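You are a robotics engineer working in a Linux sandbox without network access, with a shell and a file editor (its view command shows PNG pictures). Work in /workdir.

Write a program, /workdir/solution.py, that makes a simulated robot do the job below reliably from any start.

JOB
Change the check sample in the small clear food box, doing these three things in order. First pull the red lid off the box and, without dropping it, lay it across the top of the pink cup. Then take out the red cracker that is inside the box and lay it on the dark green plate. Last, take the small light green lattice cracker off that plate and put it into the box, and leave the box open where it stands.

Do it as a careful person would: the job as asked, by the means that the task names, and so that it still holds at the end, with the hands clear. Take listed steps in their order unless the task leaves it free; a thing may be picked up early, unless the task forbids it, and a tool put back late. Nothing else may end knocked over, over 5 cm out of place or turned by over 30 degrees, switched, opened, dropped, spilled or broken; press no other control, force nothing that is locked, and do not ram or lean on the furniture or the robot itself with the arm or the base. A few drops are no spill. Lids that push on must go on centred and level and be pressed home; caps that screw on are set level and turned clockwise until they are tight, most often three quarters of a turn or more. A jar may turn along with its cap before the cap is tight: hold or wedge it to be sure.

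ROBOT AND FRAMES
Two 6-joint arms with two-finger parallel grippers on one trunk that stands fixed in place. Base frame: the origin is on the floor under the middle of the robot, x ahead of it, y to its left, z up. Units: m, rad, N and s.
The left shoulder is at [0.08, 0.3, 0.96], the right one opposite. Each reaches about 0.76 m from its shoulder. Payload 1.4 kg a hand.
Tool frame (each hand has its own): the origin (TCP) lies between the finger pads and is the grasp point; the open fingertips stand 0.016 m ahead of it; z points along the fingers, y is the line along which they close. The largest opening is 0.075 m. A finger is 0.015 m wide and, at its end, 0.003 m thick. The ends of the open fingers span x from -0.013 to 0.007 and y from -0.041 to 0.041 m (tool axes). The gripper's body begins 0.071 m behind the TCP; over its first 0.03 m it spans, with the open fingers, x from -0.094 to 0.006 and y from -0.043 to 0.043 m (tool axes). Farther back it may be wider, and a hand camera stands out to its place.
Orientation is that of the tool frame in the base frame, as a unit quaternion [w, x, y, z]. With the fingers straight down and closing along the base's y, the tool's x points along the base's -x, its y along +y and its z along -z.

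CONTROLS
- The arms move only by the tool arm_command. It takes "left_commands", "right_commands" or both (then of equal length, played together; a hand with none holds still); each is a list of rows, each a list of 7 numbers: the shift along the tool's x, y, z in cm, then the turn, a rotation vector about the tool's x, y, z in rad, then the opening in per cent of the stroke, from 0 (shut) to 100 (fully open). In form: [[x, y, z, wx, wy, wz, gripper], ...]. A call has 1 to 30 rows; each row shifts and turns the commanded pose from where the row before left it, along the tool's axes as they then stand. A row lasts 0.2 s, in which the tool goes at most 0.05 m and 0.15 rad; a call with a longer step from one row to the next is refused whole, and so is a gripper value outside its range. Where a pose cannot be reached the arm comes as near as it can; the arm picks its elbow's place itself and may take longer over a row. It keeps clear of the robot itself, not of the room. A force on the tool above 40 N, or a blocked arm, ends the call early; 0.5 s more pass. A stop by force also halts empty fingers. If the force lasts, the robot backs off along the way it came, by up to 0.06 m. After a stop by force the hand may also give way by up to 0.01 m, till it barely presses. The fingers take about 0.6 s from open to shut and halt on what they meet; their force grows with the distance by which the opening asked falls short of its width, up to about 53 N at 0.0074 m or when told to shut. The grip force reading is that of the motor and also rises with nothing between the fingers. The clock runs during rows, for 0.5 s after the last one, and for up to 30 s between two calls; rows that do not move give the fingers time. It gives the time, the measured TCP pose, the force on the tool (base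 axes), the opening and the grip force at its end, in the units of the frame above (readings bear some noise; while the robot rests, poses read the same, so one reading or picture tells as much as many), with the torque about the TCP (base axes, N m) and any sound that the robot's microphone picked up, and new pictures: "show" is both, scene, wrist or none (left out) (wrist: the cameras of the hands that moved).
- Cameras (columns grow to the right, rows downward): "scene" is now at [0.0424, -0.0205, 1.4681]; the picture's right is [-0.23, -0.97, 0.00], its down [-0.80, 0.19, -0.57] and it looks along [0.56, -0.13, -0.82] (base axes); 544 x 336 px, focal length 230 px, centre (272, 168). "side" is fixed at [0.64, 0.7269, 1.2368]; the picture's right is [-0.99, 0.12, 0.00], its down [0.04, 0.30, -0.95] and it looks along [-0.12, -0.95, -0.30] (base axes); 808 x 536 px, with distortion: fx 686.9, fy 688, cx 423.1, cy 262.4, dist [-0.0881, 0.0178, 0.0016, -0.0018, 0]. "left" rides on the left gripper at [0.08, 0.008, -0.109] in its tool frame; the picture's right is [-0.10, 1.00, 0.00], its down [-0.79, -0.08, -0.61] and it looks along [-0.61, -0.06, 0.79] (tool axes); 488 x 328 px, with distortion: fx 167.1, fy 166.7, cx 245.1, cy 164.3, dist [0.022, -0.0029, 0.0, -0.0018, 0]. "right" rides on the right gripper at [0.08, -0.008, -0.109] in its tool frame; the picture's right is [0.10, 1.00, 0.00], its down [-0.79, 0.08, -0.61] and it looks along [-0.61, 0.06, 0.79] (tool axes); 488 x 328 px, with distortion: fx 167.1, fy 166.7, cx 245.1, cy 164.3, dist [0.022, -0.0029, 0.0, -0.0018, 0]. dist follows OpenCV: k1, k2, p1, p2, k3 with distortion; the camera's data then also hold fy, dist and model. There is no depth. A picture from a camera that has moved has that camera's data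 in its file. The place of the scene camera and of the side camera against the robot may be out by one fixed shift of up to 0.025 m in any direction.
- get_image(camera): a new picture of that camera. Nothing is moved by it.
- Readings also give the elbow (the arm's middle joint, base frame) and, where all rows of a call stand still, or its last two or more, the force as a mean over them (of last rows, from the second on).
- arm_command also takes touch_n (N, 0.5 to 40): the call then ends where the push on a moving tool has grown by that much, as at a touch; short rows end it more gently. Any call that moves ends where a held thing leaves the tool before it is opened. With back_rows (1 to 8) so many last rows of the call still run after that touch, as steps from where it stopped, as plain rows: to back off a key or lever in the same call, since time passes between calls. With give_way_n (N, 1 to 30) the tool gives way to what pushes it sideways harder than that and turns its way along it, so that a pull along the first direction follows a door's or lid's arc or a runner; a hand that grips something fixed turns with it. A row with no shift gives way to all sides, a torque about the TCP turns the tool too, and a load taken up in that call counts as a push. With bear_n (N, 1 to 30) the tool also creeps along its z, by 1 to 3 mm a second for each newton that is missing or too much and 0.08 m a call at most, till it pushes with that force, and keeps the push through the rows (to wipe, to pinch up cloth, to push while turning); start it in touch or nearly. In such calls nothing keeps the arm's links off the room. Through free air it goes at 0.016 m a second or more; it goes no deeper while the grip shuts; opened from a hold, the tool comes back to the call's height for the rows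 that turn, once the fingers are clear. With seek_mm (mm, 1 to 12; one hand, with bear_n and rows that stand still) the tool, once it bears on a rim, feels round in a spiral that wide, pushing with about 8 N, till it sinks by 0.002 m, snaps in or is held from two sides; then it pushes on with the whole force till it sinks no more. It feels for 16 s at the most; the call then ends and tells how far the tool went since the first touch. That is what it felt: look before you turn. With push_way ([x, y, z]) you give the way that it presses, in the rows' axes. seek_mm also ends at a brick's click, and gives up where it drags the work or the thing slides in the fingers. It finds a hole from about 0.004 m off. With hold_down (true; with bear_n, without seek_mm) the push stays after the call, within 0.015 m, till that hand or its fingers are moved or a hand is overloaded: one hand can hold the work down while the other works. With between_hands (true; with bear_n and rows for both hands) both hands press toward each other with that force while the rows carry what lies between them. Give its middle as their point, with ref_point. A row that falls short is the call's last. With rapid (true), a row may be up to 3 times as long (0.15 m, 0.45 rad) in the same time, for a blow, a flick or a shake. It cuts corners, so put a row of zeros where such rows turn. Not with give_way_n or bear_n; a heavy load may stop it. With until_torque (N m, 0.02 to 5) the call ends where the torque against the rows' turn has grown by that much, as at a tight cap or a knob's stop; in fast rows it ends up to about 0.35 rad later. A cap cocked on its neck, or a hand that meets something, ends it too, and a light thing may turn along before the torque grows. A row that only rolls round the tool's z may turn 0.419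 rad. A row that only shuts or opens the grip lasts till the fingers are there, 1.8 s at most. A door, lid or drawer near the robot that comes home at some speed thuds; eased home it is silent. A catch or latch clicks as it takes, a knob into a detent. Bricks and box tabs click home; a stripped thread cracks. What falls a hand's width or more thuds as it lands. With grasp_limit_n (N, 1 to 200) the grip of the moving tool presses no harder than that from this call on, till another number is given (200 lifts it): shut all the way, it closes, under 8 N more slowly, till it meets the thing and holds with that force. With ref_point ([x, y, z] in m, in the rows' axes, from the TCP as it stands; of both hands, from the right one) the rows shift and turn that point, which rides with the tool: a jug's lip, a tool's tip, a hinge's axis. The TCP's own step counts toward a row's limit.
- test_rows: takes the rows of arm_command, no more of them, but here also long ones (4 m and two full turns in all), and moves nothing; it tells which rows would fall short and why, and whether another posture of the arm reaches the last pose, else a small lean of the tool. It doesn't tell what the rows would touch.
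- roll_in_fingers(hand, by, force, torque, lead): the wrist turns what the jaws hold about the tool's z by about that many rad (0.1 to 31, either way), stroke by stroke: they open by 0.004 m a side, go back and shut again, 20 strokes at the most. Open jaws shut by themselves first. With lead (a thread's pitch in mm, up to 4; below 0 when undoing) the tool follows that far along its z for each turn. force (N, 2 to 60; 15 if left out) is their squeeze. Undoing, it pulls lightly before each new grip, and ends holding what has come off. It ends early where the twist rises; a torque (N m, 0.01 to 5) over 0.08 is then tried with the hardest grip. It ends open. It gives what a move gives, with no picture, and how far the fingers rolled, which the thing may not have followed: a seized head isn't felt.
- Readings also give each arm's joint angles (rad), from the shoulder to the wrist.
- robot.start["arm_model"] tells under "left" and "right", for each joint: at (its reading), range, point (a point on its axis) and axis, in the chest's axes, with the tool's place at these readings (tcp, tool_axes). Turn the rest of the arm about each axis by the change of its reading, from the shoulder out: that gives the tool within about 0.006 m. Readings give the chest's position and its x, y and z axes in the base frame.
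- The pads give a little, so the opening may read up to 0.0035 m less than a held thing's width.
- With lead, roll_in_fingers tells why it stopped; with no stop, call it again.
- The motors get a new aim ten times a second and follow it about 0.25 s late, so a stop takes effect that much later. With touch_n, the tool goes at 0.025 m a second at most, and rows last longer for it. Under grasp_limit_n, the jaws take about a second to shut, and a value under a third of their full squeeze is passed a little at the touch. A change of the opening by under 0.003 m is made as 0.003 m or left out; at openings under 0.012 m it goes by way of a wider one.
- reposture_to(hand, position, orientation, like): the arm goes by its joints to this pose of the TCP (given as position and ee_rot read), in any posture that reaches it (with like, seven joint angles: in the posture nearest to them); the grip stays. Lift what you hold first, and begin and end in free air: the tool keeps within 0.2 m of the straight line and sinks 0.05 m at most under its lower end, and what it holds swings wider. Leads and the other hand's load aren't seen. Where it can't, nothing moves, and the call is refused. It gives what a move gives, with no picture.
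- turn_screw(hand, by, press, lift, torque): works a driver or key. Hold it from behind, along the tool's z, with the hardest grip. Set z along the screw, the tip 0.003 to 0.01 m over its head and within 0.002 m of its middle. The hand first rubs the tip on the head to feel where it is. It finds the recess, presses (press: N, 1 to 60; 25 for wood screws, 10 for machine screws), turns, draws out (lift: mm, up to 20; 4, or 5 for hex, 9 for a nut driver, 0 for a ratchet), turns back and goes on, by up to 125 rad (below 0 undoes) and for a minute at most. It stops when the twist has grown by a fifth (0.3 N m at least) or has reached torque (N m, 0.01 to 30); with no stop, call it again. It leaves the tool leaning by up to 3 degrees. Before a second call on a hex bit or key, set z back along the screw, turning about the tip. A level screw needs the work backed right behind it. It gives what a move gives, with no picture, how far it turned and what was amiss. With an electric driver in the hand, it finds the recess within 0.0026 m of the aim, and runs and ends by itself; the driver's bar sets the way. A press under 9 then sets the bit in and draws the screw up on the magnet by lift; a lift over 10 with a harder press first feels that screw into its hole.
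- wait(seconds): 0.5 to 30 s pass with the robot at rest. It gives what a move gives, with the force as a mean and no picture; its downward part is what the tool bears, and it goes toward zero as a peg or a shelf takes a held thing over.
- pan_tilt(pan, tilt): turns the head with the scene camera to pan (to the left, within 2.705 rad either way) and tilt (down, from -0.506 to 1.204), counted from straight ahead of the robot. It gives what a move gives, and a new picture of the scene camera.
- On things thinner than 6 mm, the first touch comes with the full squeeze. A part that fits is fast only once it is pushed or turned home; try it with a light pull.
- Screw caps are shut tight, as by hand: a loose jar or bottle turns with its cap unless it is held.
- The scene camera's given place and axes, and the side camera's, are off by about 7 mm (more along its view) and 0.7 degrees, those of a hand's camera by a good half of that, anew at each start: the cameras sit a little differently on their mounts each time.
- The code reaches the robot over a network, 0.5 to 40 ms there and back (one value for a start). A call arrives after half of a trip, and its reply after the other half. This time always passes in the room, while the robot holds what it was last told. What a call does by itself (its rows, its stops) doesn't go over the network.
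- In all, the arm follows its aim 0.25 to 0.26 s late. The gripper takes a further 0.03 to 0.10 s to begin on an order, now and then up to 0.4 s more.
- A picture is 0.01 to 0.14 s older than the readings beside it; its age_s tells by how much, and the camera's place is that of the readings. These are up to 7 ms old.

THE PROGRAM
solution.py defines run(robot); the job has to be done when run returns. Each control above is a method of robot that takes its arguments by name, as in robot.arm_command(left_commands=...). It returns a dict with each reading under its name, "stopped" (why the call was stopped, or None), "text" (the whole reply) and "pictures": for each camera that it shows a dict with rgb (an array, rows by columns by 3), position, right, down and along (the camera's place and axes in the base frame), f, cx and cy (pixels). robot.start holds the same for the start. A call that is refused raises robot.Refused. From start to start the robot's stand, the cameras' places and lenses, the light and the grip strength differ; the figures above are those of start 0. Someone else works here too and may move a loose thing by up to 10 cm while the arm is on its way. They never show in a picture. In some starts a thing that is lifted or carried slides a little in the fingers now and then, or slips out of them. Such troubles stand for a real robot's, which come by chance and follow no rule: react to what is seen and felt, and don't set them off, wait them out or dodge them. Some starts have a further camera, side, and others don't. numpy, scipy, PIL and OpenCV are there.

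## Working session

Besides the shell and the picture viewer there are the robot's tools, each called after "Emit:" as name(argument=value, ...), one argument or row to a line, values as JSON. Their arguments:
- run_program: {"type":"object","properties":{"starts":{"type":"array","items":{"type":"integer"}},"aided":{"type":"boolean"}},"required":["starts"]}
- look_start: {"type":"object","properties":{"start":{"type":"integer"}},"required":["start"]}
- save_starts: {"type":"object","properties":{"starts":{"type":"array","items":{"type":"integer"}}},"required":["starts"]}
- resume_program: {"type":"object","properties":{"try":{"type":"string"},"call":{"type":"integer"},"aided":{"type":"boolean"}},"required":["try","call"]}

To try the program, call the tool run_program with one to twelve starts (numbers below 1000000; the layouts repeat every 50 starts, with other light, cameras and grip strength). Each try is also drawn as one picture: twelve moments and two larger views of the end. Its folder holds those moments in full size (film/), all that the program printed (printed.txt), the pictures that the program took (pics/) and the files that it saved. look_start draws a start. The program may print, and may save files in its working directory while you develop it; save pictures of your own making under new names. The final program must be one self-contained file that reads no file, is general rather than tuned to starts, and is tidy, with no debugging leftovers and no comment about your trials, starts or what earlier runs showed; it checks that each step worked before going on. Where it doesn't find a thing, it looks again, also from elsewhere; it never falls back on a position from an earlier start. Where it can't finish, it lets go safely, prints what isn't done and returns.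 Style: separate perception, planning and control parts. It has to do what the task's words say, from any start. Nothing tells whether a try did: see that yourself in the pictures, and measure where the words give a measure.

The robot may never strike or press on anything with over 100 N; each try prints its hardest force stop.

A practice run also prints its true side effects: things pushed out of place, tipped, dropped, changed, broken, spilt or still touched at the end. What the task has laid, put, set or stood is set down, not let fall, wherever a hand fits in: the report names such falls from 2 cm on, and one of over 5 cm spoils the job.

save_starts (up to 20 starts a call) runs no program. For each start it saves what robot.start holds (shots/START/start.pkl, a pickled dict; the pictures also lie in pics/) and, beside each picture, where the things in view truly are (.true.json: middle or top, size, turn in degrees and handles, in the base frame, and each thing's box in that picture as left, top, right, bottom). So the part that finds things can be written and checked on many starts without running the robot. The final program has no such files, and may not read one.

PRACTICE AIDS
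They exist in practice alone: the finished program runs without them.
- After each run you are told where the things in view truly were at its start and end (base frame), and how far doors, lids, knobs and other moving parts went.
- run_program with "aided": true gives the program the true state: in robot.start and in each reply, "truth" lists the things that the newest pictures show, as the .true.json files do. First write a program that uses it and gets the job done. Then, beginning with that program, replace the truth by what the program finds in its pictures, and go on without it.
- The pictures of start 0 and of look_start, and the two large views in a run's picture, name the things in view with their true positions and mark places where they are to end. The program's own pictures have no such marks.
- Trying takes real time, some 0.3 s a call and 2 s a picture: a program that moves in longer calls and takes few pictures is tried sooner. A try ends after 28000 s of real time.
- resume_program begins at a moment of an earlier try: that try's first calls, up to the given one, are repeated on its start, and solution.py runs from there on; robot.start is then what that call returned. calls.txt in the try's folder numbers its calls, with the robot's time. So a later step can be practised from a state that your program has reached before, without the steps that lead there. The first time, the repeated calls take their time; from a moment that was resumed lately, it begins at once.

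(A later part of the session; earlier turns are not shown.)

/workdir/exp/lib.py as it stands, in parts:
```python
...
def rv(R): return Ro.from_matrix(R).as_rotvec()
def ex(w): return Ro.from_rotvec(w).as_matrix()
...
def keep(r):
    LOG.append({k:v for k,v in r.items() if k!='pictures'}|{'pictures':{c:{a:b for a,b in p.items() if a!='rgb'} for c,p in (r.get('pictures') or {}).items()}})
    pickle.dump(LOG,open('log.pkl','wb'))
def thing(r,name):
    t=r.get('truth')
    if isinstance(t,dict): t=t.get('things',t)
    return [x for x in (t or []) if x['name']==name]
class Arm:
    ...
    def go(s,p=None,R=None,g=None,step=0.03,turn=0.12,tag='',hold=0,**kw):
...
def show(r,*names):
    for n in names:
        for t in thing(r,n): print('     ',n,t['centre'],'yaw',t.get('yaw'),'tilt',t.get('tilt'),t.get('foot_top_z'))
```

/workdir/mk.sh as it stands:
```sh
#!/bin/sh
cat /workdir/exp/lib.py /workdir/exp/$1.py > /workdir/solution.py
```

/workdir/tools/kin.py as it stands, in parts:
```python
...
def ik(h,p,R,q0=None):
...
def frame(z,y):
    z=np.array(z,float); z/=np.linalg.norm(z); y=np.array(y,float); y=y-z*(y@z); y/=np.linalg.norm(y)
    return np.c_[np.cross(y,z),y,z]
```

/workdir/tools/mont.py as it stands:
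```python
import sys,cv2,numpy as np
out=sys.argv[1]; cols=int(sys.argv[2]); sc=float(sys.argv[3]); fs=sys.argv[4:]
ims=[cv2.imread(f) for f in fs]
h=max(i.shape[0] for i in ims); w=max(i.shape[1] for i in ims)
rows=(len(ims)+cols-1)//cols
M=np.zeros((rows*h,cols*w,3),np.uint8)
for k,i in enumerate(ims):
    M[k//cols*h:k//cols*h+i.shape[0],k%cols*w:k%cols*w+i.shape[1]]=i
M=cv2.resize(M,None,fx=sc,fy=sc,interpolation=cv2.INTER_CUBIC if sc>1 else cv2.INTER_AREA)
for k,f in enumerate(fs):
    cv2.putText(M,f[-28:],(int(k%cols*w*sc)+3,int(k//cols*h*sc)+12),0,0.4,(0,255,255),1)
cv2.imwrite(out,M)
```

Emit:
run_program(
  starts=[0],
  aided=true,
)

```text
start 0: the program ran to its end; ended at 21 s after 25 calls; force stops 0; side effects: none; picture: runs/005_start0/film.png
truly, at the start (base frame, m): food box middle [0.5, 0.03, 0.83], turned 0.0 degrees; cracker middle [0.5, 0.03, 0.812], turned -90.0 degrees; side plate middle [0.51, -0.18, 0.81], turned -90.0 degrees; cracker middle [0.51, -0.18, 0.814], turned -90.0 degrees; marker pen middle [0.63, -0.351, 0.808], turned -90.0 degrees; lid middle [0.5, 0.03, 0.859], turned 0.0 degrees; marker cap middle [0.682, -0.351, 0.809], turned -90.0 degrees; top left chest drawer middle [0.554, 0.194, 0.644], slid to 0.0 (shut 0.0, open 0.343); top right chest drawer middle [0.554, -0.194, 0.644], slid to 0.0 (shut 0.0, open 0.343); dial middle [0.71, -0.3, 0.848], turned to 0.0 degrees (shut 0.0, open 355.0); kitchen timer middle [0.71, -0.3, 0.817], turned -90.0 degrees; plastic cup middle [0.66, -0.05, 0.85], turned -90.0 degrees; tumbler middle [0.78, 0.33, 0.846], turned -90.0 degrees; dish cloth middle [0.582, 0.638, 0.801], its own corners [[0.478, 0.747, 0.801], [0.472, 0.54, 0.801], [0.681, 0.533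, 0.801], [0.686, 0.74, 0.802]], 100% lying open
truly, at the end (base frame, m): food box middle [0.5, 0.03, 0.83], turned 0.0 degrees; cracker middle [0.5, 0.03, 0.812], turned -90.0 degrees; side plate middle [0.51, -0.18, 0.81], turned -90.0 degrees; cracker middle [0.51, -0.18, 0.814], turned -90.0 degrees; marker pen middle [0.63, -0.351, 0.808], turned -90.0 degrees; lid middle [0.5, 0.03, 0.859], turned 0.0 degrees; top left chest drawer middle [0.554, 0.194, 0.644], slid to 0.0 (shut 0.0, open 0.343); marker cap middle [0.682, -0.351, 0.809], turned -90.0 degrees; top right chest drawer middle [0.554, -0.194, 0.644], slid to 0.0 (shut 0.0, open 0.343); dial middle [0.71, -0.3, 0.848], turned to 0.0 degrees (shut 0.0, open 355.0); kitchen timer middle [0.71, -0.3, 0.817], turned -90.0 degrees; tumbler middle [0.78, 0.33, 0.846], turned -90.0 degrees; plastic cup middle [0.66, -0.05, 0.85], turned -90.0 degrees; dish cloth middle [0.582, 0.638, 0.801], its own corners [[0.478, 0.747, 0.801], [0.472, 0.54, 0.801], [0.681, 0.533, 0.801], [0.686, 0.74, 0.802]], 100% lying open
truly, parts that move: top left chest drawer slides from 0 (shut) to 343 (open) mm: 0 at the start, 0 to 0 on the way, 0 at the end; top right chest drawer slides from 0 (shut) to 343 (open) mm: 0 at the start, 0 to 0 on the way, 0 at the end; dial turns from 0 (shut) to 355 (open) degrees: 0 at the start, 0 to 0 on the way, 0 at the end
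F [-4.6 -0.4 -2.5] w 0.0749 gf 0.0 stop None
[14] left small t=10.6 cmd [0.4059 0.3046 0.9774] got [0.4053 0.3029 0.9788] d(mm) [-0.6 -1.7  1.4] rot [-0.3 -0.3  0.1] F [-5.1 -0.7 -2. ] w 0.0749 gf 0.0 stop None
[15] left small t=11.3 cmd [0.4059 0.3066 0.9774] got [0.4056 0.3047 0.979 ] d(mm) [-0.3 -1.9  1.6] rot [-0.3 -0.3  0.1] F [-5.6 -0.5 -1.9] w 0.0749 gf 0.0 stop None
[16] left small t=12.1 cmd [0.4059 0.3086 0.9774] got [0.4056 0.3069 0.979 ] d(mm) [-0.3 -1.7  1.6] rot [-0.3 -0.3  0.1] F [-1.5 -1.2  0.3] w 0.0749 gf 0.2 stop None
[17] left above t=13.6 cmd [0.5   0.03  0.959] got [0.4441 0.1872 0.9713] d(mm) [-55.9 157.2  12.3] rot [-0.7 -0.9 -0.2] F [-6.5  2.  -3.2] w 0.0749 gf 0.1 stop None
time_s: 13.6
left_position: [0.4441, 0.1872, 0.9713]
left_ee_rot: [0.008, 0.002, 1.0, -0.006]
left_contact_force: [-6.5, 2.0, -3.2]
left_moment: [-0.05, 0.0, -0.02]
left_width: 0.0749
left_gripper_force: 0.1
left_joint angles: [0.255, 0.707, 0.0, 0.897, 1.518, 1.564, 0.251]
left_elbow: [0.2452, 0.2522, 1.1612]
left hand out of reach, approached as far as the arm can: row 5 (row 5: joint 4 at its end (1 is at the shoulder); short by 0.02 m and 0.0 rad)
right_position: [0.3976, -0.3031, 0.8846]
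right_ee_rot: [0.002, 0.001, 1.0, -0.003]
right_contact_force: [-0.7, -0.7, 0.3]
right_moment: [0.02, 0.01, -0.02]
right_width: 0.0749
right_gripper_force: 0.1
right_joint angles: [-0.005, 0.466, 0.0, 1.628, 1.042, 1.576, -0.005]
right_elbow: [0.199, -0.3009, 1.196]
left joints allow a turn about the tool's z of: [2.443, -1.745]
chest position: [0.0001, -0.0, 0.9599]
chest axes: [[1.0, 0.0, 0.0], [0.0, 1.0, 0.0], [0.0, 0.0, 1.0]]
head pan, tilt: [-0.227, 0.965]
[18] left above t=14.5 cmd [0.5   0.03  0.899] got [0.4456 0.1876 0.9047] d(mm) [-54.4 157.6   5.7] rot [-0.3  0.2 -0.1] F [ 5.1 -2.1  2.3] w 0.0749 gf 0.0 stop None
[19] left above t=15.8 cmd [0.5   0.03  0.899] got [0.4443 0.1877 0.9044] d(mm) [-55.7 157.7   5.4] rot [ 0.   0.3 -0.2] F [-1.3  0.1 -1.3] w 0.0 gf 41.1 stop None
[20] left  t=17.5 cmd [0.5   0.18  0.939] got [0.4457 0.3371 0.9458] d(mm) [-54.3 157.1   6.8] rot [ 0.1 -0.1  0. ] F [-6.3 -1.  -3.3] w 0.0749 gf 0.0 stop None
[21] left side t=19.9 cmd [0.5   0.15  0.889] got [0.4454 0.3099 0.9036] d(mm) [-54.6 159.9  14.6] rot [ 7.6 -1.   0.1] F [-9.  -5.4 -0.8] w 0.0749 gf 0.2 stop None
taken
[22] left side t=20.8 cmd [0.5   0.11  0.859] got [0.4433 0.2754 0.8621] d(mm) [-56.7 165.4   3.1] rot [ 7.1  0.6 -0.1] F [ 6.9  3.8 -1.6] w 0.0749 gf 0.1 stop None
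```

```bash
cd /workdir; ls runs/005_start0 runs/005_start0/*/; sed -n 3,45p runs/005_start0/printed.txt | cut -c1-250; cat runs/005_start0/calls.txt | cut -c1-200 | head -8
```

```text
runs/005_start0:
calls.txt
film
film.png
log.pkl
pics
printed.txt
solution.py

runs/005_start0/film/:
00_0s.png
01_6s.png
02_6s.png
03_11s.png
04_14s.png
05_14s.png
06_14s.png
07_16s.png
08_20s.png
09_21s.png
10_21s.png
11_21s.png

runs/005_start0/pics/:
000_left.json
000_left.png
000_right.json
000_right.png
000_scene.json
000_scene.png
000_side.json
000_side.png
019_left.json
019_left.png
019_scene.json
019_scene.png
020_left.json
020_left.png
020_scene.json
020_scene.png
021_left.json
021_left.png
021_scene.json
021_scene.png
023_left.json
023_left.png
023_scene.json
023_scene.png
024_side.json
024_side.png
025_left.json
025_left.png
025_scene.json
025_scene.png
026_side.json
026_side.png
027_right.json
027_right.png
[1] left up t=1.4 cmd [0.3979 0.3006 0.9854] got [0.3963 0.3013 0.9835] d(mm) [-1.6  0.7 -1.9] rot [-0.3  0.3  0.1] F [-4.1  0.3 -3.8] w 0.0749 gf 0.1 stop None
time_s: 1.4
left_position: [0.3963, 0.3013, 0.9835]
left_ee_rot: [-0.003, -0.001, 1.0, -0.003]
left_contact_force: [-4.1, 0.3, -3.8]
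left_moment: [-0.03, -0.03, -0.01]
left_width: 0.0749
left_gripper_force: 0.1
left_joint angles: [-0.007, 0.435, 0.0, 1.283, 1.433, 1.564, -0.005]
left_elbow: [0.1911, 0.301, 1.2001]
right_position: [0.3976, -0.3031, 0.8846]
right_ee_rot: [0.002, 0.001, 1.0, -0.003]
right_contact_force: [0.3, -1.5, 0.3]
right_moment: [0.02, 0.02, -0.01]
right_width: 0.0749
right_gripper_force: 0.1
right_joint angles: [-0.005, 0.466, 0.0, 1.628, 1.042, 1.576, -0.005]
right_elbow: [0.199, -0.3009, 1.196]
left joints allow a turn about the tool's z of: [2.094, -2.094]
chest position: [0.0001, -0.0, 0.9599]
chest axes: [[1.0, 0.0, 0.0], [0.0, 1.0, 0.0], [0.0, 0.0, 1.0]]
head pan, tilt: [-0.227, 0.965]
dict_keys(['stopped', 'text', 'time_s', 'left_position', 'left_ee_rot', 'left_contact_force', 'left_moment', 'left_width', 'left_gripper_force', 'left_joint angles', 'left_elbow', 'right_position', 'right_ee_rot', 'right_contact_force', 'right_moment
[2] left still t=2.1 cmd [0.3979 0.3006 0.9854] got [0.3964 0.3009 0.9836] d(mm) [-1.5  0.3 -1.8] rot [-0.3  0.3  0. ] F [-2.4  0.4 -1.6] w 0.0749 gf 0.1 stop None
[3] left still t=2.8 cmd [0.3979 0.3006 0.9854] got [0.3965 0.3009 0.9836] d(mm) [-1.4  0.3 -1.8] rot [-0.3  0.3  0. ] F [-2.6  0.6 -1.6] w 0.0749 gf 0.0 stop None
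[4] left still t=3.5 cmd [0.3979 0.3006 0.9854] got [0.3965 0.3009 0.9836] d(mm) [-1.4  0.3 -1.8] rot [-0.3  0.3  0. ] F [-1.7 -0.7 -2.1] w 0.0749 gf 0.0 stop None
[5] left small t=4.2 cmd [0.3979 0.3006 0.9834] got [0.3968 0.3008 0.9835] d(mm) [-1.1  0.2  0.1] rot [-0.5  0.3  0. ] F [-1.   0.5 -1.4] w 0.0749 gf 0.1 stop None
[6] left small t=4.9 cmd [0.3979 0.3006 0.9814] got [0.3978 0.3013 0.9832] d(mm) [-0.1  0.7  1.8] rot [-0.3  0.1  0.1] F [ 1.7 -0.2  1.6] w 0.0749 gf 0.1 stop None
[7] left small t=5.6 cmd [0.3979 0.3006 0.9794] got [0.3978 0.3012 0.9808] d(mm) [-0.1  0.6  1.4] rot [-0.3  0.1  0.1] F [-2.7  0.4 -0.8] w 0.0749 gf 0.0 stop None
[8] left small t=6.3 cmd [0.3979 0.3006 0.9774] got [0.3983 0.301  0.9791] d(mm) [0.4 0.4 1.7] rot [-0.3  0.1  0. ] F [2.8 0.8 1.5] w 0.0749 gf 0.1 stop None
[9] left small t=7.1 cmd [0.3999 0.3006 0.9774] got [0.3981 0.3009 0.979 ] d(mm) [-1.8  0.3  1.6] rot [-0.3  0.1  0. ] F [-5.2  1.4 -2.3] w 0.0749 gf 0.1 stop None
[10] left small t=7.8 cmd [0.4019 0.3006 0.9774] got [0.4002 0.3006 0.9787] d(mm) [-1.7  0.   1.3] rot [-0.3  0.   0. ] F [-6.7 -0.4 -3.9] w 0.0749 gf 0.0 stop None
[11] left small t=8.5 cmd [0.4039 0.3006 0.9774] got [0.4026 0.3007 0.9788] d(mm) [-1.3  0.1  1.4] rot [-0.5 -0.1  0. ] F [-8.5  0.4 -3.5] w 0.0749 gf 0.1 stop None
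[12] left small t=9.2 cmd [0.4059 0.3006 0.9774] got [0.4049 0.301  0.9782] d(mm) [-1.   0.4  0.8] rot [-0.5 -0.2  0. ] F [-5.2  0.1 -2.1] w 0.0749 gf 0.1 stop None
[13] left small t=9.9 cmd [0.4059 0.3026 0.9774] got [0.4055 0.3016 0.9786] d(mm) [-0.4 -1.   1.2] rot [-0.3 -0.3  0.1] F [-4.6 -0.4 -2.5] w 0.0749 gf 0.0 stop None
[14] left small t=10.6 cmd [0.4059 0.3046 0.9774] got [0.4053 0.3029 0.9788] d(mm) [-0.6 -1.7  1.4] rot [-0.3 -0.3  0.1] F [-5.1 -0.7 -2. ] w 0.0749 gf 0.0 stop None
[15] left small t=11.3 cmd [0.4059 0.3066 0.9774] got [0.4056 0.3047 0.979 ] d(mm) [-0.3 -1.9  1.6] rot [-0.3 -0.3  0.1] F [-5.6 -0.5 -1.9] w 0.0749 gf 0.0 stop None
[16] left small t=12.1 cmd [0.4059 0.3086 0.9774] got [0.4056 0.3069 0.979 ] d(mm) [-0.3 -1.7  1.6] rot [-0.3 -0.3  0.1] F [-1.5 -1.2  0.3] w 0.0749 gf 0.2 stop None
[17] left above t=13.6 cmd [0.5   0.03  0.959] got [0.4441 0.1872 0.9713] d(mm) [-55.9 157.2  12.3] rot [-0.7 -0.9 -0.2] F [-6.5  2.  -3.2] w 0.0749 gf 0.1 stop None
time_s: 13.6
left_position: [0.4441, 0.1872, 0.9713]
left_ee_rot: [0.008, 0.002, 1.0, -0.006]
left_contact_force: [-6.5, 2.0, -3.2]
1 1.4 s arm_command
2 2.1 s arm_command
3 2.8 s arm_command
4 3.5 s arm_command
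5 4.2 s arm_command
6 4.9 s arm_command
7 5.6 s arm_command
8 6.3 s arm_command
```

View /workdir/runs/005_start0/film.png

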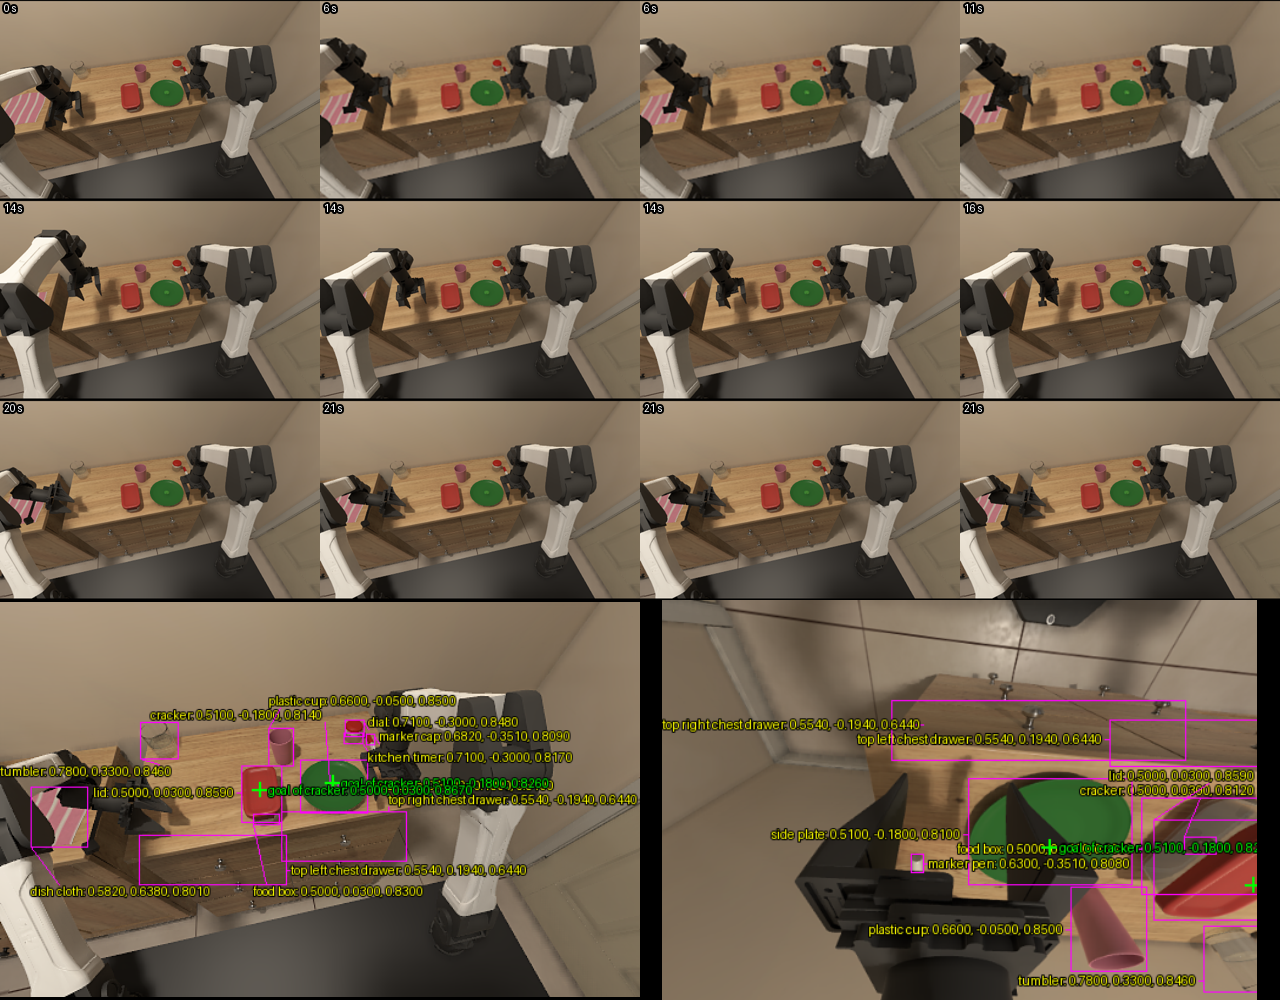

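```bash
cd /workdir; python3 - <<'E'
import sys; sys.path.insert(0,'/workdir/tools')
from kin import *
np.set_printoptions(precision=2,suppress=True)
for roll in (0,90):
  for tilt in (0,10,20,30,45):
    out=[]
    for z in (0.81,0.87,0.92,0.96,1.0,1.05):
        t=np.radians(tilt); R=frame((np.sin(t),0,-np.cos(t)),(0,1,0))@Ro.from_euler('z',roll,degrees=True).as_matrix()
        best=0
        for r in np.arange(0.25,0.8,0.01):
            q,e,m=ik('left',np.array([0.06+r,0.3,z]),R)
            if e<1e-3 and m>0.02: best=r
        out.append(round(float(best),2))
    print(roll,tilt,out)
for b in [(0.5,0.03),(0.45,0.13),(0.4,0.08),(0.5,0.08),(0.45,0.03),(0.45,0.08)]:
    b=np.array(b)
    print(b,[ (n,round(float(np.linalg.norm(b+o-(0.06,0.3))),2),round(float(np.linalg.norm(b+o-(0.06,-0.3))),2)) for n,o in (('box',(0,0)),('plate',(.01,-.21)),('cup',(.16,-.08)))])
E
python3 tools/mont.py view/a.png 2 1.5 runs/005_start0/pics/0{20_left,21_left,25_left,26_side}.png
```

```text
0 0 [0.48, 0.46, 0.43, 0.4, 0.34, 0.0]
0 10 [0.52, 0.51, 0.49, 0.46, 0.43, 0.35]
0 20 [0.57, 0.55, 0.53, 0.51, 0.49, 0.44]
0 30 [0.61, 0.6, 0.58, 0.56, 0.54, 0.5]
0 45 [0.67, 0.66, 0.65, 0.63, 0.61, 0.58]
90 0 [0.52, 0.5, 0.48, 0.44, 0.38, 0.0]
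90 10 [0.57, 0.55, 0.53, 0.51, 0.48, 0.4]
90 20 [0.61, 0.6, 0.58, 0.56, 0.54, 0.5]
90 30 [0.65, 0.64, 0.62, 0.61, 0.59, 0.56]
90 45 [0.7, 0.69, 0.68, 0.67, 0.66, 0.63]
[0.5  0.03] [('box', 0.52, 0.55), ('plate', 0.66, 0.47), ('cup', 0.69, 0.65)]
[0.45 0.13] [('box', 0.43, 0.58), ('plate', 0.55, 0.46), ('cup', 0.6, 0.65)]
[0.4  0.08] [('box', 0.4, 0.51), ('plate', 0.55, 0.39), ('cup', 0.58, 0.58)]
[0.5  0.08] [('box', 0.49, 0.58), ('plate', 0.62, 0.48), ('cup', 0.67, 0.67)]
[0.45 0.03] [('box', 0.47, 0.51), ('plate', 0.62, 0.42), ('cup', 0.65, 0.6)]
[0.45 0.08] [('box', 0.45, 0.54), ('plate', 0.59, 0.43), ('cup', 0.63, 0.63)]
```

View /workdir/view/a.png

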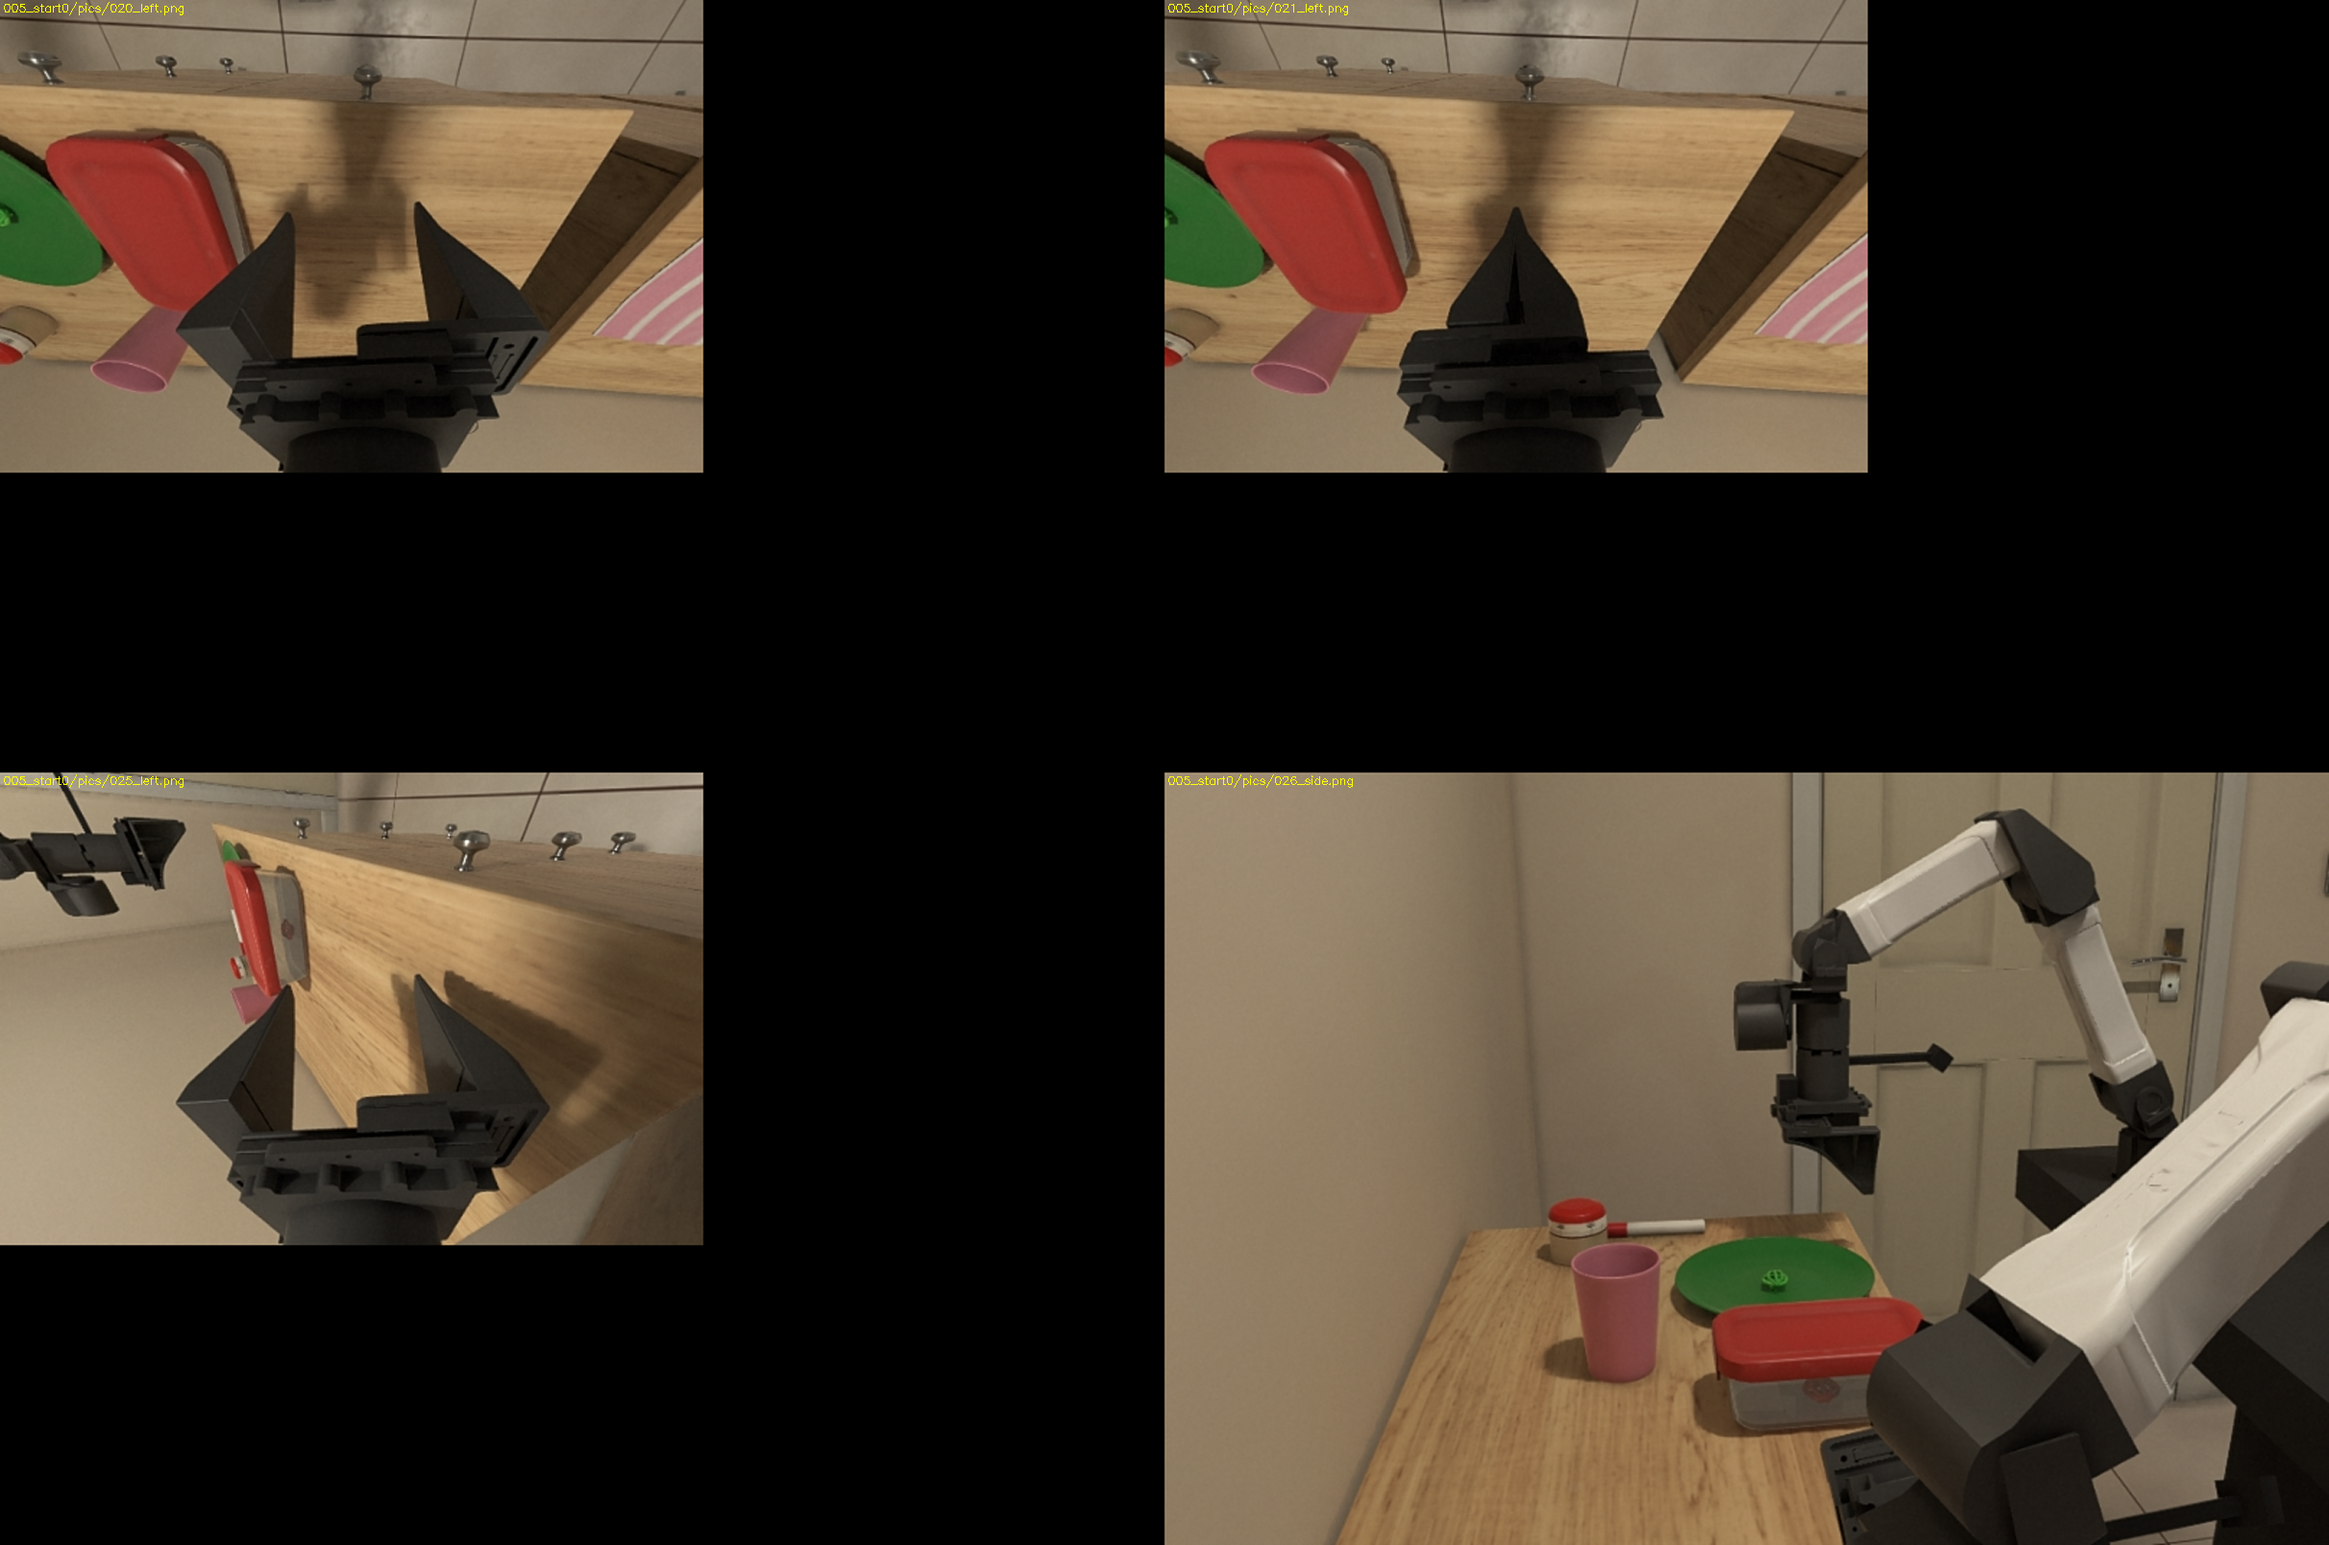

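```bash
cd /workdir; cat >> exp/lib.py <<'E'
def settle(A,p,R=None,n=2,**kw):
    p=np.array(p,float); R=A.cR if R is None else R
    r=A.go(p,R,**{k:v for k,v in kw.items() if k!='show'})
    for k in range(n):
        r=A.go(A.cp+(p-A.p),ex(rv(R@A.R.T))@A.cR,tag='fix',**({'show':kw['show']} if k==n-1 and 'show' in kw else {}))
    return r
E
cat > exp/e2.py <<'E'
def run(robot):
    L=Arm(robot,'left'); Rr=Arm(robot,'right')
    b=np.array(thing(robot.start,'lid')[0]['centre'])
    O=frame((1,0,-1),(0,1,0))
    Rr.go([0.30,-0.15,0.93],O)
    Rr.go([b[0]-0.16,b[1]+0.03,0.91],O)
    r=Rr.go([b[0]-0.15,b[1]+0.03,0.84],O,show='wrist')
    S=frame((0.2,-1,-.2),(0,0,-1))
    L.go(b+[0,0.2,0.05],frame((0,-1,-1),(0,0,-1)),g=50)
    r=settle(L,b+[0.03,0.10,0.0],S,tag='side',show='wrist')
    r=robot.get_image(camera='right')
    r=settle(L,b+[0.03,0.075,0.0],S,tag='side',show='both')
    r=robot.get_image(camera='right')
    r=robot.get_image(camera='side')
E
./mk.sh e2
```

```text
(no output)
```

Emit:
run_program(
  starts=[6],
  aided=true,
)

```text
start 6: the program ran to its end; ended at 12 s after 13 calls; force stops 0; side effects: food box/cap is still touched; picture: runs/006_start6/film.png
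truly, at the start (base frame, m): food box middle [0.5, 0.03, 0.83], turned 0.0 degrees; cracker middle [0.5, 0.03, 0.812], turned -90.0 degrees; side plate middle [0.51, -0.18, 0.81], turned -90.0 degrees; cracker middle [0.51, -0.18, 0.814], turned -90.0 degrees; marker pen middle [0.63, -0.351, 0.808], turned -90.0 degrees; lid middle [0.5, 0.03, 0.859], turned 0.0 degrees; marker cap middle [0.682, -0.351, 0.809], turned -90.0 degrees; top right chest drawer middle [0.554, -0.194, 0.644], slid to 0.0 (shut 0.0, open 0.343); top left chest drawer middle [0.554, 0.194, 0.644], slid to 0.0 (shut 0.0, open 0.343); dial middle [0.71, -0.3, 0.848], turned to 0.0 degrees (shut 0.0, open 355.0); kitchen timer middle [0.71, -0.3, 0.817], turned -90.0 degrees; plastic cup middle [0.66, -0.05, 0.85], turned -90.0 degrees; tumbler middle [0.78, 0.33, 0.846], turned -90.0 degrees; dish cloth middle [0.582, 0.638, 0.801], its own corners [[0.478, 0.747, 0.801], [0.472, 0.54, 0.801], [0.681, 0.533, 0.801], [0.686, 0.74, 0.802]], 100% lying open
truly, at the end (base frame, m): food box middle [0.5, 0.03, 0.83], turned 0.0 degrees; cracker middle [0.5, 0.03, 0.812], turned -90.0 degrees; side plate middle [0.51, -0.18, 0.81], turned -90.0 degrees; cracker middle [0.51, -0.18, 0.814], turned -90.0 degrees; lid middle [0.5, 0.03, 0.859], turned 0.0 degrees; plastic cup middle [0.66, -0.05, 0.85], turned -90.0 degrees; top left chest drawer middle [0.554, 0.194, 0.644], slid to 0.0 (shut 0.0, open 0.343); tumbler middle [0.78, 0.33, 0.846], turned -90.0 degrees; top right chest drawer middle [0.554, -0.194, 0.644], slid to 0.0 (shut 0.0, open 0.343); dial middle [0.71, -0.3, 0.848], turned to 0.0 degrees (shut 0.0, open 355.0); kitchen timer middle [0.71, -0.3, 0.817], turned -90.0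 degrees; middle left chest drawer middle [0.554, 0.194, 0.419], slid to 0.0 (shut 0.0, open 0.343)
truly, parts that move: top right chest drawer slides from 0 (shut) to 343 (open) mm: 0 at the start, 0 to 0 on the way, 0 at the end; top left chest drawer slides from 0 (shut) to 343 (open) mm: 0 at the start, 0 to 0 on the way, 0 at the end; dial turns from 0 (shut) to 355 (open) degrees: 0 at the start, 0 to 0 on the way, 0 at the end; middle left chest drawer slides from 0 (shut) to 343 (open) mm: 0 at the start, 0 to 0 on the way, 0 at the end
[1] right  t=1.9 cmd [ 0.3  -0.15  0.93] got [ 0.3002 -0.1493  0.9299] d(mm) [ 0.2  0.7 -0.1] rot [-0.1  0.6 -0. ] F [3.4 2.6 1.1] w 0.075 gf 0.0 stop None
[2] right  t=4.1 cmd [0.34 0.06 0.91] got [0.34   0.0581 0.912 ] d(mm) [ 0.  -1.9  2. ] rot [0.4 0.1 0.2] F [-2.5 -6.9 -1.5] w 0.075 gf 0.1 stop None
[3] right  t=5.2 cmd [0.35 0.06 0.84] got [0.3499 0.0619 0.8471] d(mm) [-0.1  1.9  7.1] rot [ 0.7 -0.4 -0.1] F [-2.7 -3.5  1.6] w 0.075 gf 0.1 stop None
[4] left  t=7.1 cmd [0.5   0.23  0.909] got [0.499  0.2299 0.9121] d(mm) [-1.  -0.1  3.1] rot [ 0.4 -0.2 -0.2] F [-10.1  -2.7  -1.5] w 0.038 gf 0.1 stop None
[5] left side t=8.8 cmd [0.53  0.13  0.859] got [0.5358 0.1316 0.8654] d(mm) [5.8 1.6 6.4] rot [ 0.3 -1.4  0.5] F [1.  2.  2.7] w 0.038 gf 0.0 stop None
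[6] left fix t=9.5 cmd [0.5242 0.1284 0.8526] got [0.5281 0.1306 0.8573] d(mm) [3.9 2.2 4.7] rot [ 0.2 -0.9  0.4] F [-0.4  0.7  2.2] w 0.038 gf 0.1 stop None
[7] left fix t=10.2 cmd [0.5261 0.1278 0.8543] got [0.5268 0.1295 0.8564] d(mm) [0.7 1.7 2.1] rot [ 0.2 -0.1  0.2] F [-6.6 -1.9  2.4] w 0.038 gf 0.1 stop None
[8] left side t=10.9 cmd [0.53  0.105 0.859] got [0.5311 0.1057 0.8633] d(mm) [1.1 0.7 4.3] rot [-0.3 -0.4 -0.4] F [-1.9  1.3  2.9] w 0.038 gf 0.0 stop None
[9] left fix t=11.7 cmd [0.5289 0.1043 0.8547] got [0.5296 0.1057 0.859 ] d(mm) [0.7 1.4 4.3] rot [-0.3 -0.4 -0.2] F [1.7 1.4 0.8] w 0.038 gf 0.0 stop None
[10] left fix t=12.4 cmd [0.5293 0.1036 0.8547] got [0.5297 0.1053 0.8591] d(mm) [0.4 1.7 4.4] rot [-0.3 -0.3  0.2] F [1.6 1.2 0.2] w 0.038 gf 0.1 stop None
```

```bash
cd /workdir; cat > tools/mont.py <<'E'
import sys,cv2,numpy as np
# mont out cols cellwidth files[:x,y,w,h]
out=sys.argv[1]; cols=int(sys.argv[2]); W=int(sys.argv[3]); fs=sys.argv[4:]
ims=[]
for f in fs:
    n,*c=f.split(':'); i=cv2.imread(n)
    if c:
        x,y,w,h=map(int,c[0].split(',')); i=i[y:y+h,x:x+w]
    s=W/i.shape[1]
    i=cv2.resize(i,(W,int(i.shape[0]*s)),interpolation=cv2.INTER_CUBIC if s>1 else cv2.INTER_AREA)
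    cv2.putText(i,n.replace('pics/','')[-30:-4],(3,12),0,0.4,(0,255,255),1)
    ims.append(i)
h=max(i.shape[0] for i in ims)
rows=(len(ims)+cols-1)//cols
M=np.zeros((rows*h,cols*W,3),np.uint8)
for k,i in enumerate(ims): M[k//cols*h:k//cols*h+i.shape[0],k%cols*W:k%cols*W+W]=i
cv2.imwrite(out,M)
E
ls runs/006_start6/pics/*.png; python3 tools/mont.py view/a.png 2 700 runs/006_start6/pics/0{11_right,14_left,15_right,16_side}.png
```

```text
runs/006_start6/pics/000_left.png
runs/006_start6/pics/000_right.png
runs/006_start6/pics/000_scene.png
runs/006_start6/pics/000_side.png
runs/006_start6/pics/003_right.png
runs/006_start6/pics/008_left.png
runs/006_start6/pics/010_right.png
runs/006_start6/pics/013_left.png
runs/006_start6/pics/013_scene.png
runs/006_start6/pics/014_right.png
runs/006_start6/pics/015_side.png[ WARN:0@0.007] global loadsave.cpp:275 findDecoder imread_('runs/006_start6/pics/011_right.png'): can't open/read file: check file path/integrity
Traceback (most recent call last):
  File "/workdir/tools/mont.py", line 9, in <module>
    s=W/i.shape[1]
        ^^^^^^^
AttributeError: 'NoneType' object has no attribute 'shape'
```

```bash
cd /workdir; python3 tools/mont.py view/a.png 2 700 runs/006_start6/pics/0{10_right,13_left,14_right,15_side}.png
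```

```text
(no output)
```

View /workdir/view/a.png

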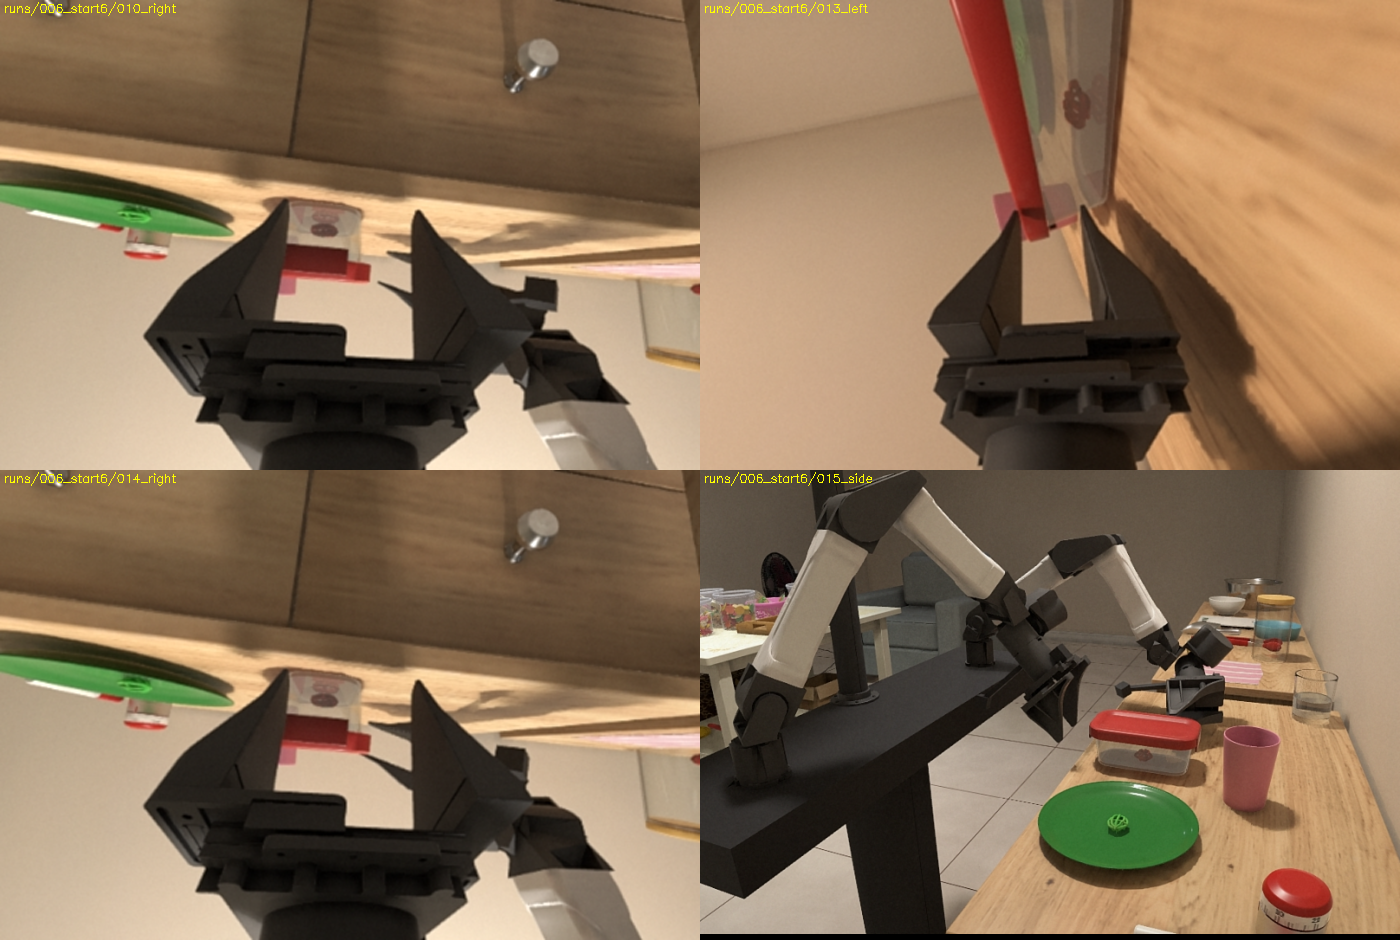

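```bash
cd /workdir; cat >> exp/lib.py <<'E'
def peek(robot,cam='right'):
    r=robot.get_image(camera=cam); keep(r); show(r,'lid','food box'); return r
E
cat > exp/e3.py <<'E'
def run(robot):
    L=Arm(robot,'left'); Rr=Arm(robot,'right')
    L.g=50
    L.go(L.cp+[0,0,0.008]); peek(robot)
    for k in range(3):
        L.go(L.cp+[0,-0.006,0]); peek(robot)
    L.go(g=0,hold=3,show='wrist'); peek(robot)
    for k in range(3):
        L.go(L.cp+[0,0,0.012]); peek(robot)
    peek(robot,'left');peek(robot,'side')
E
./mk.sh e3
```

```text
(no output)
```

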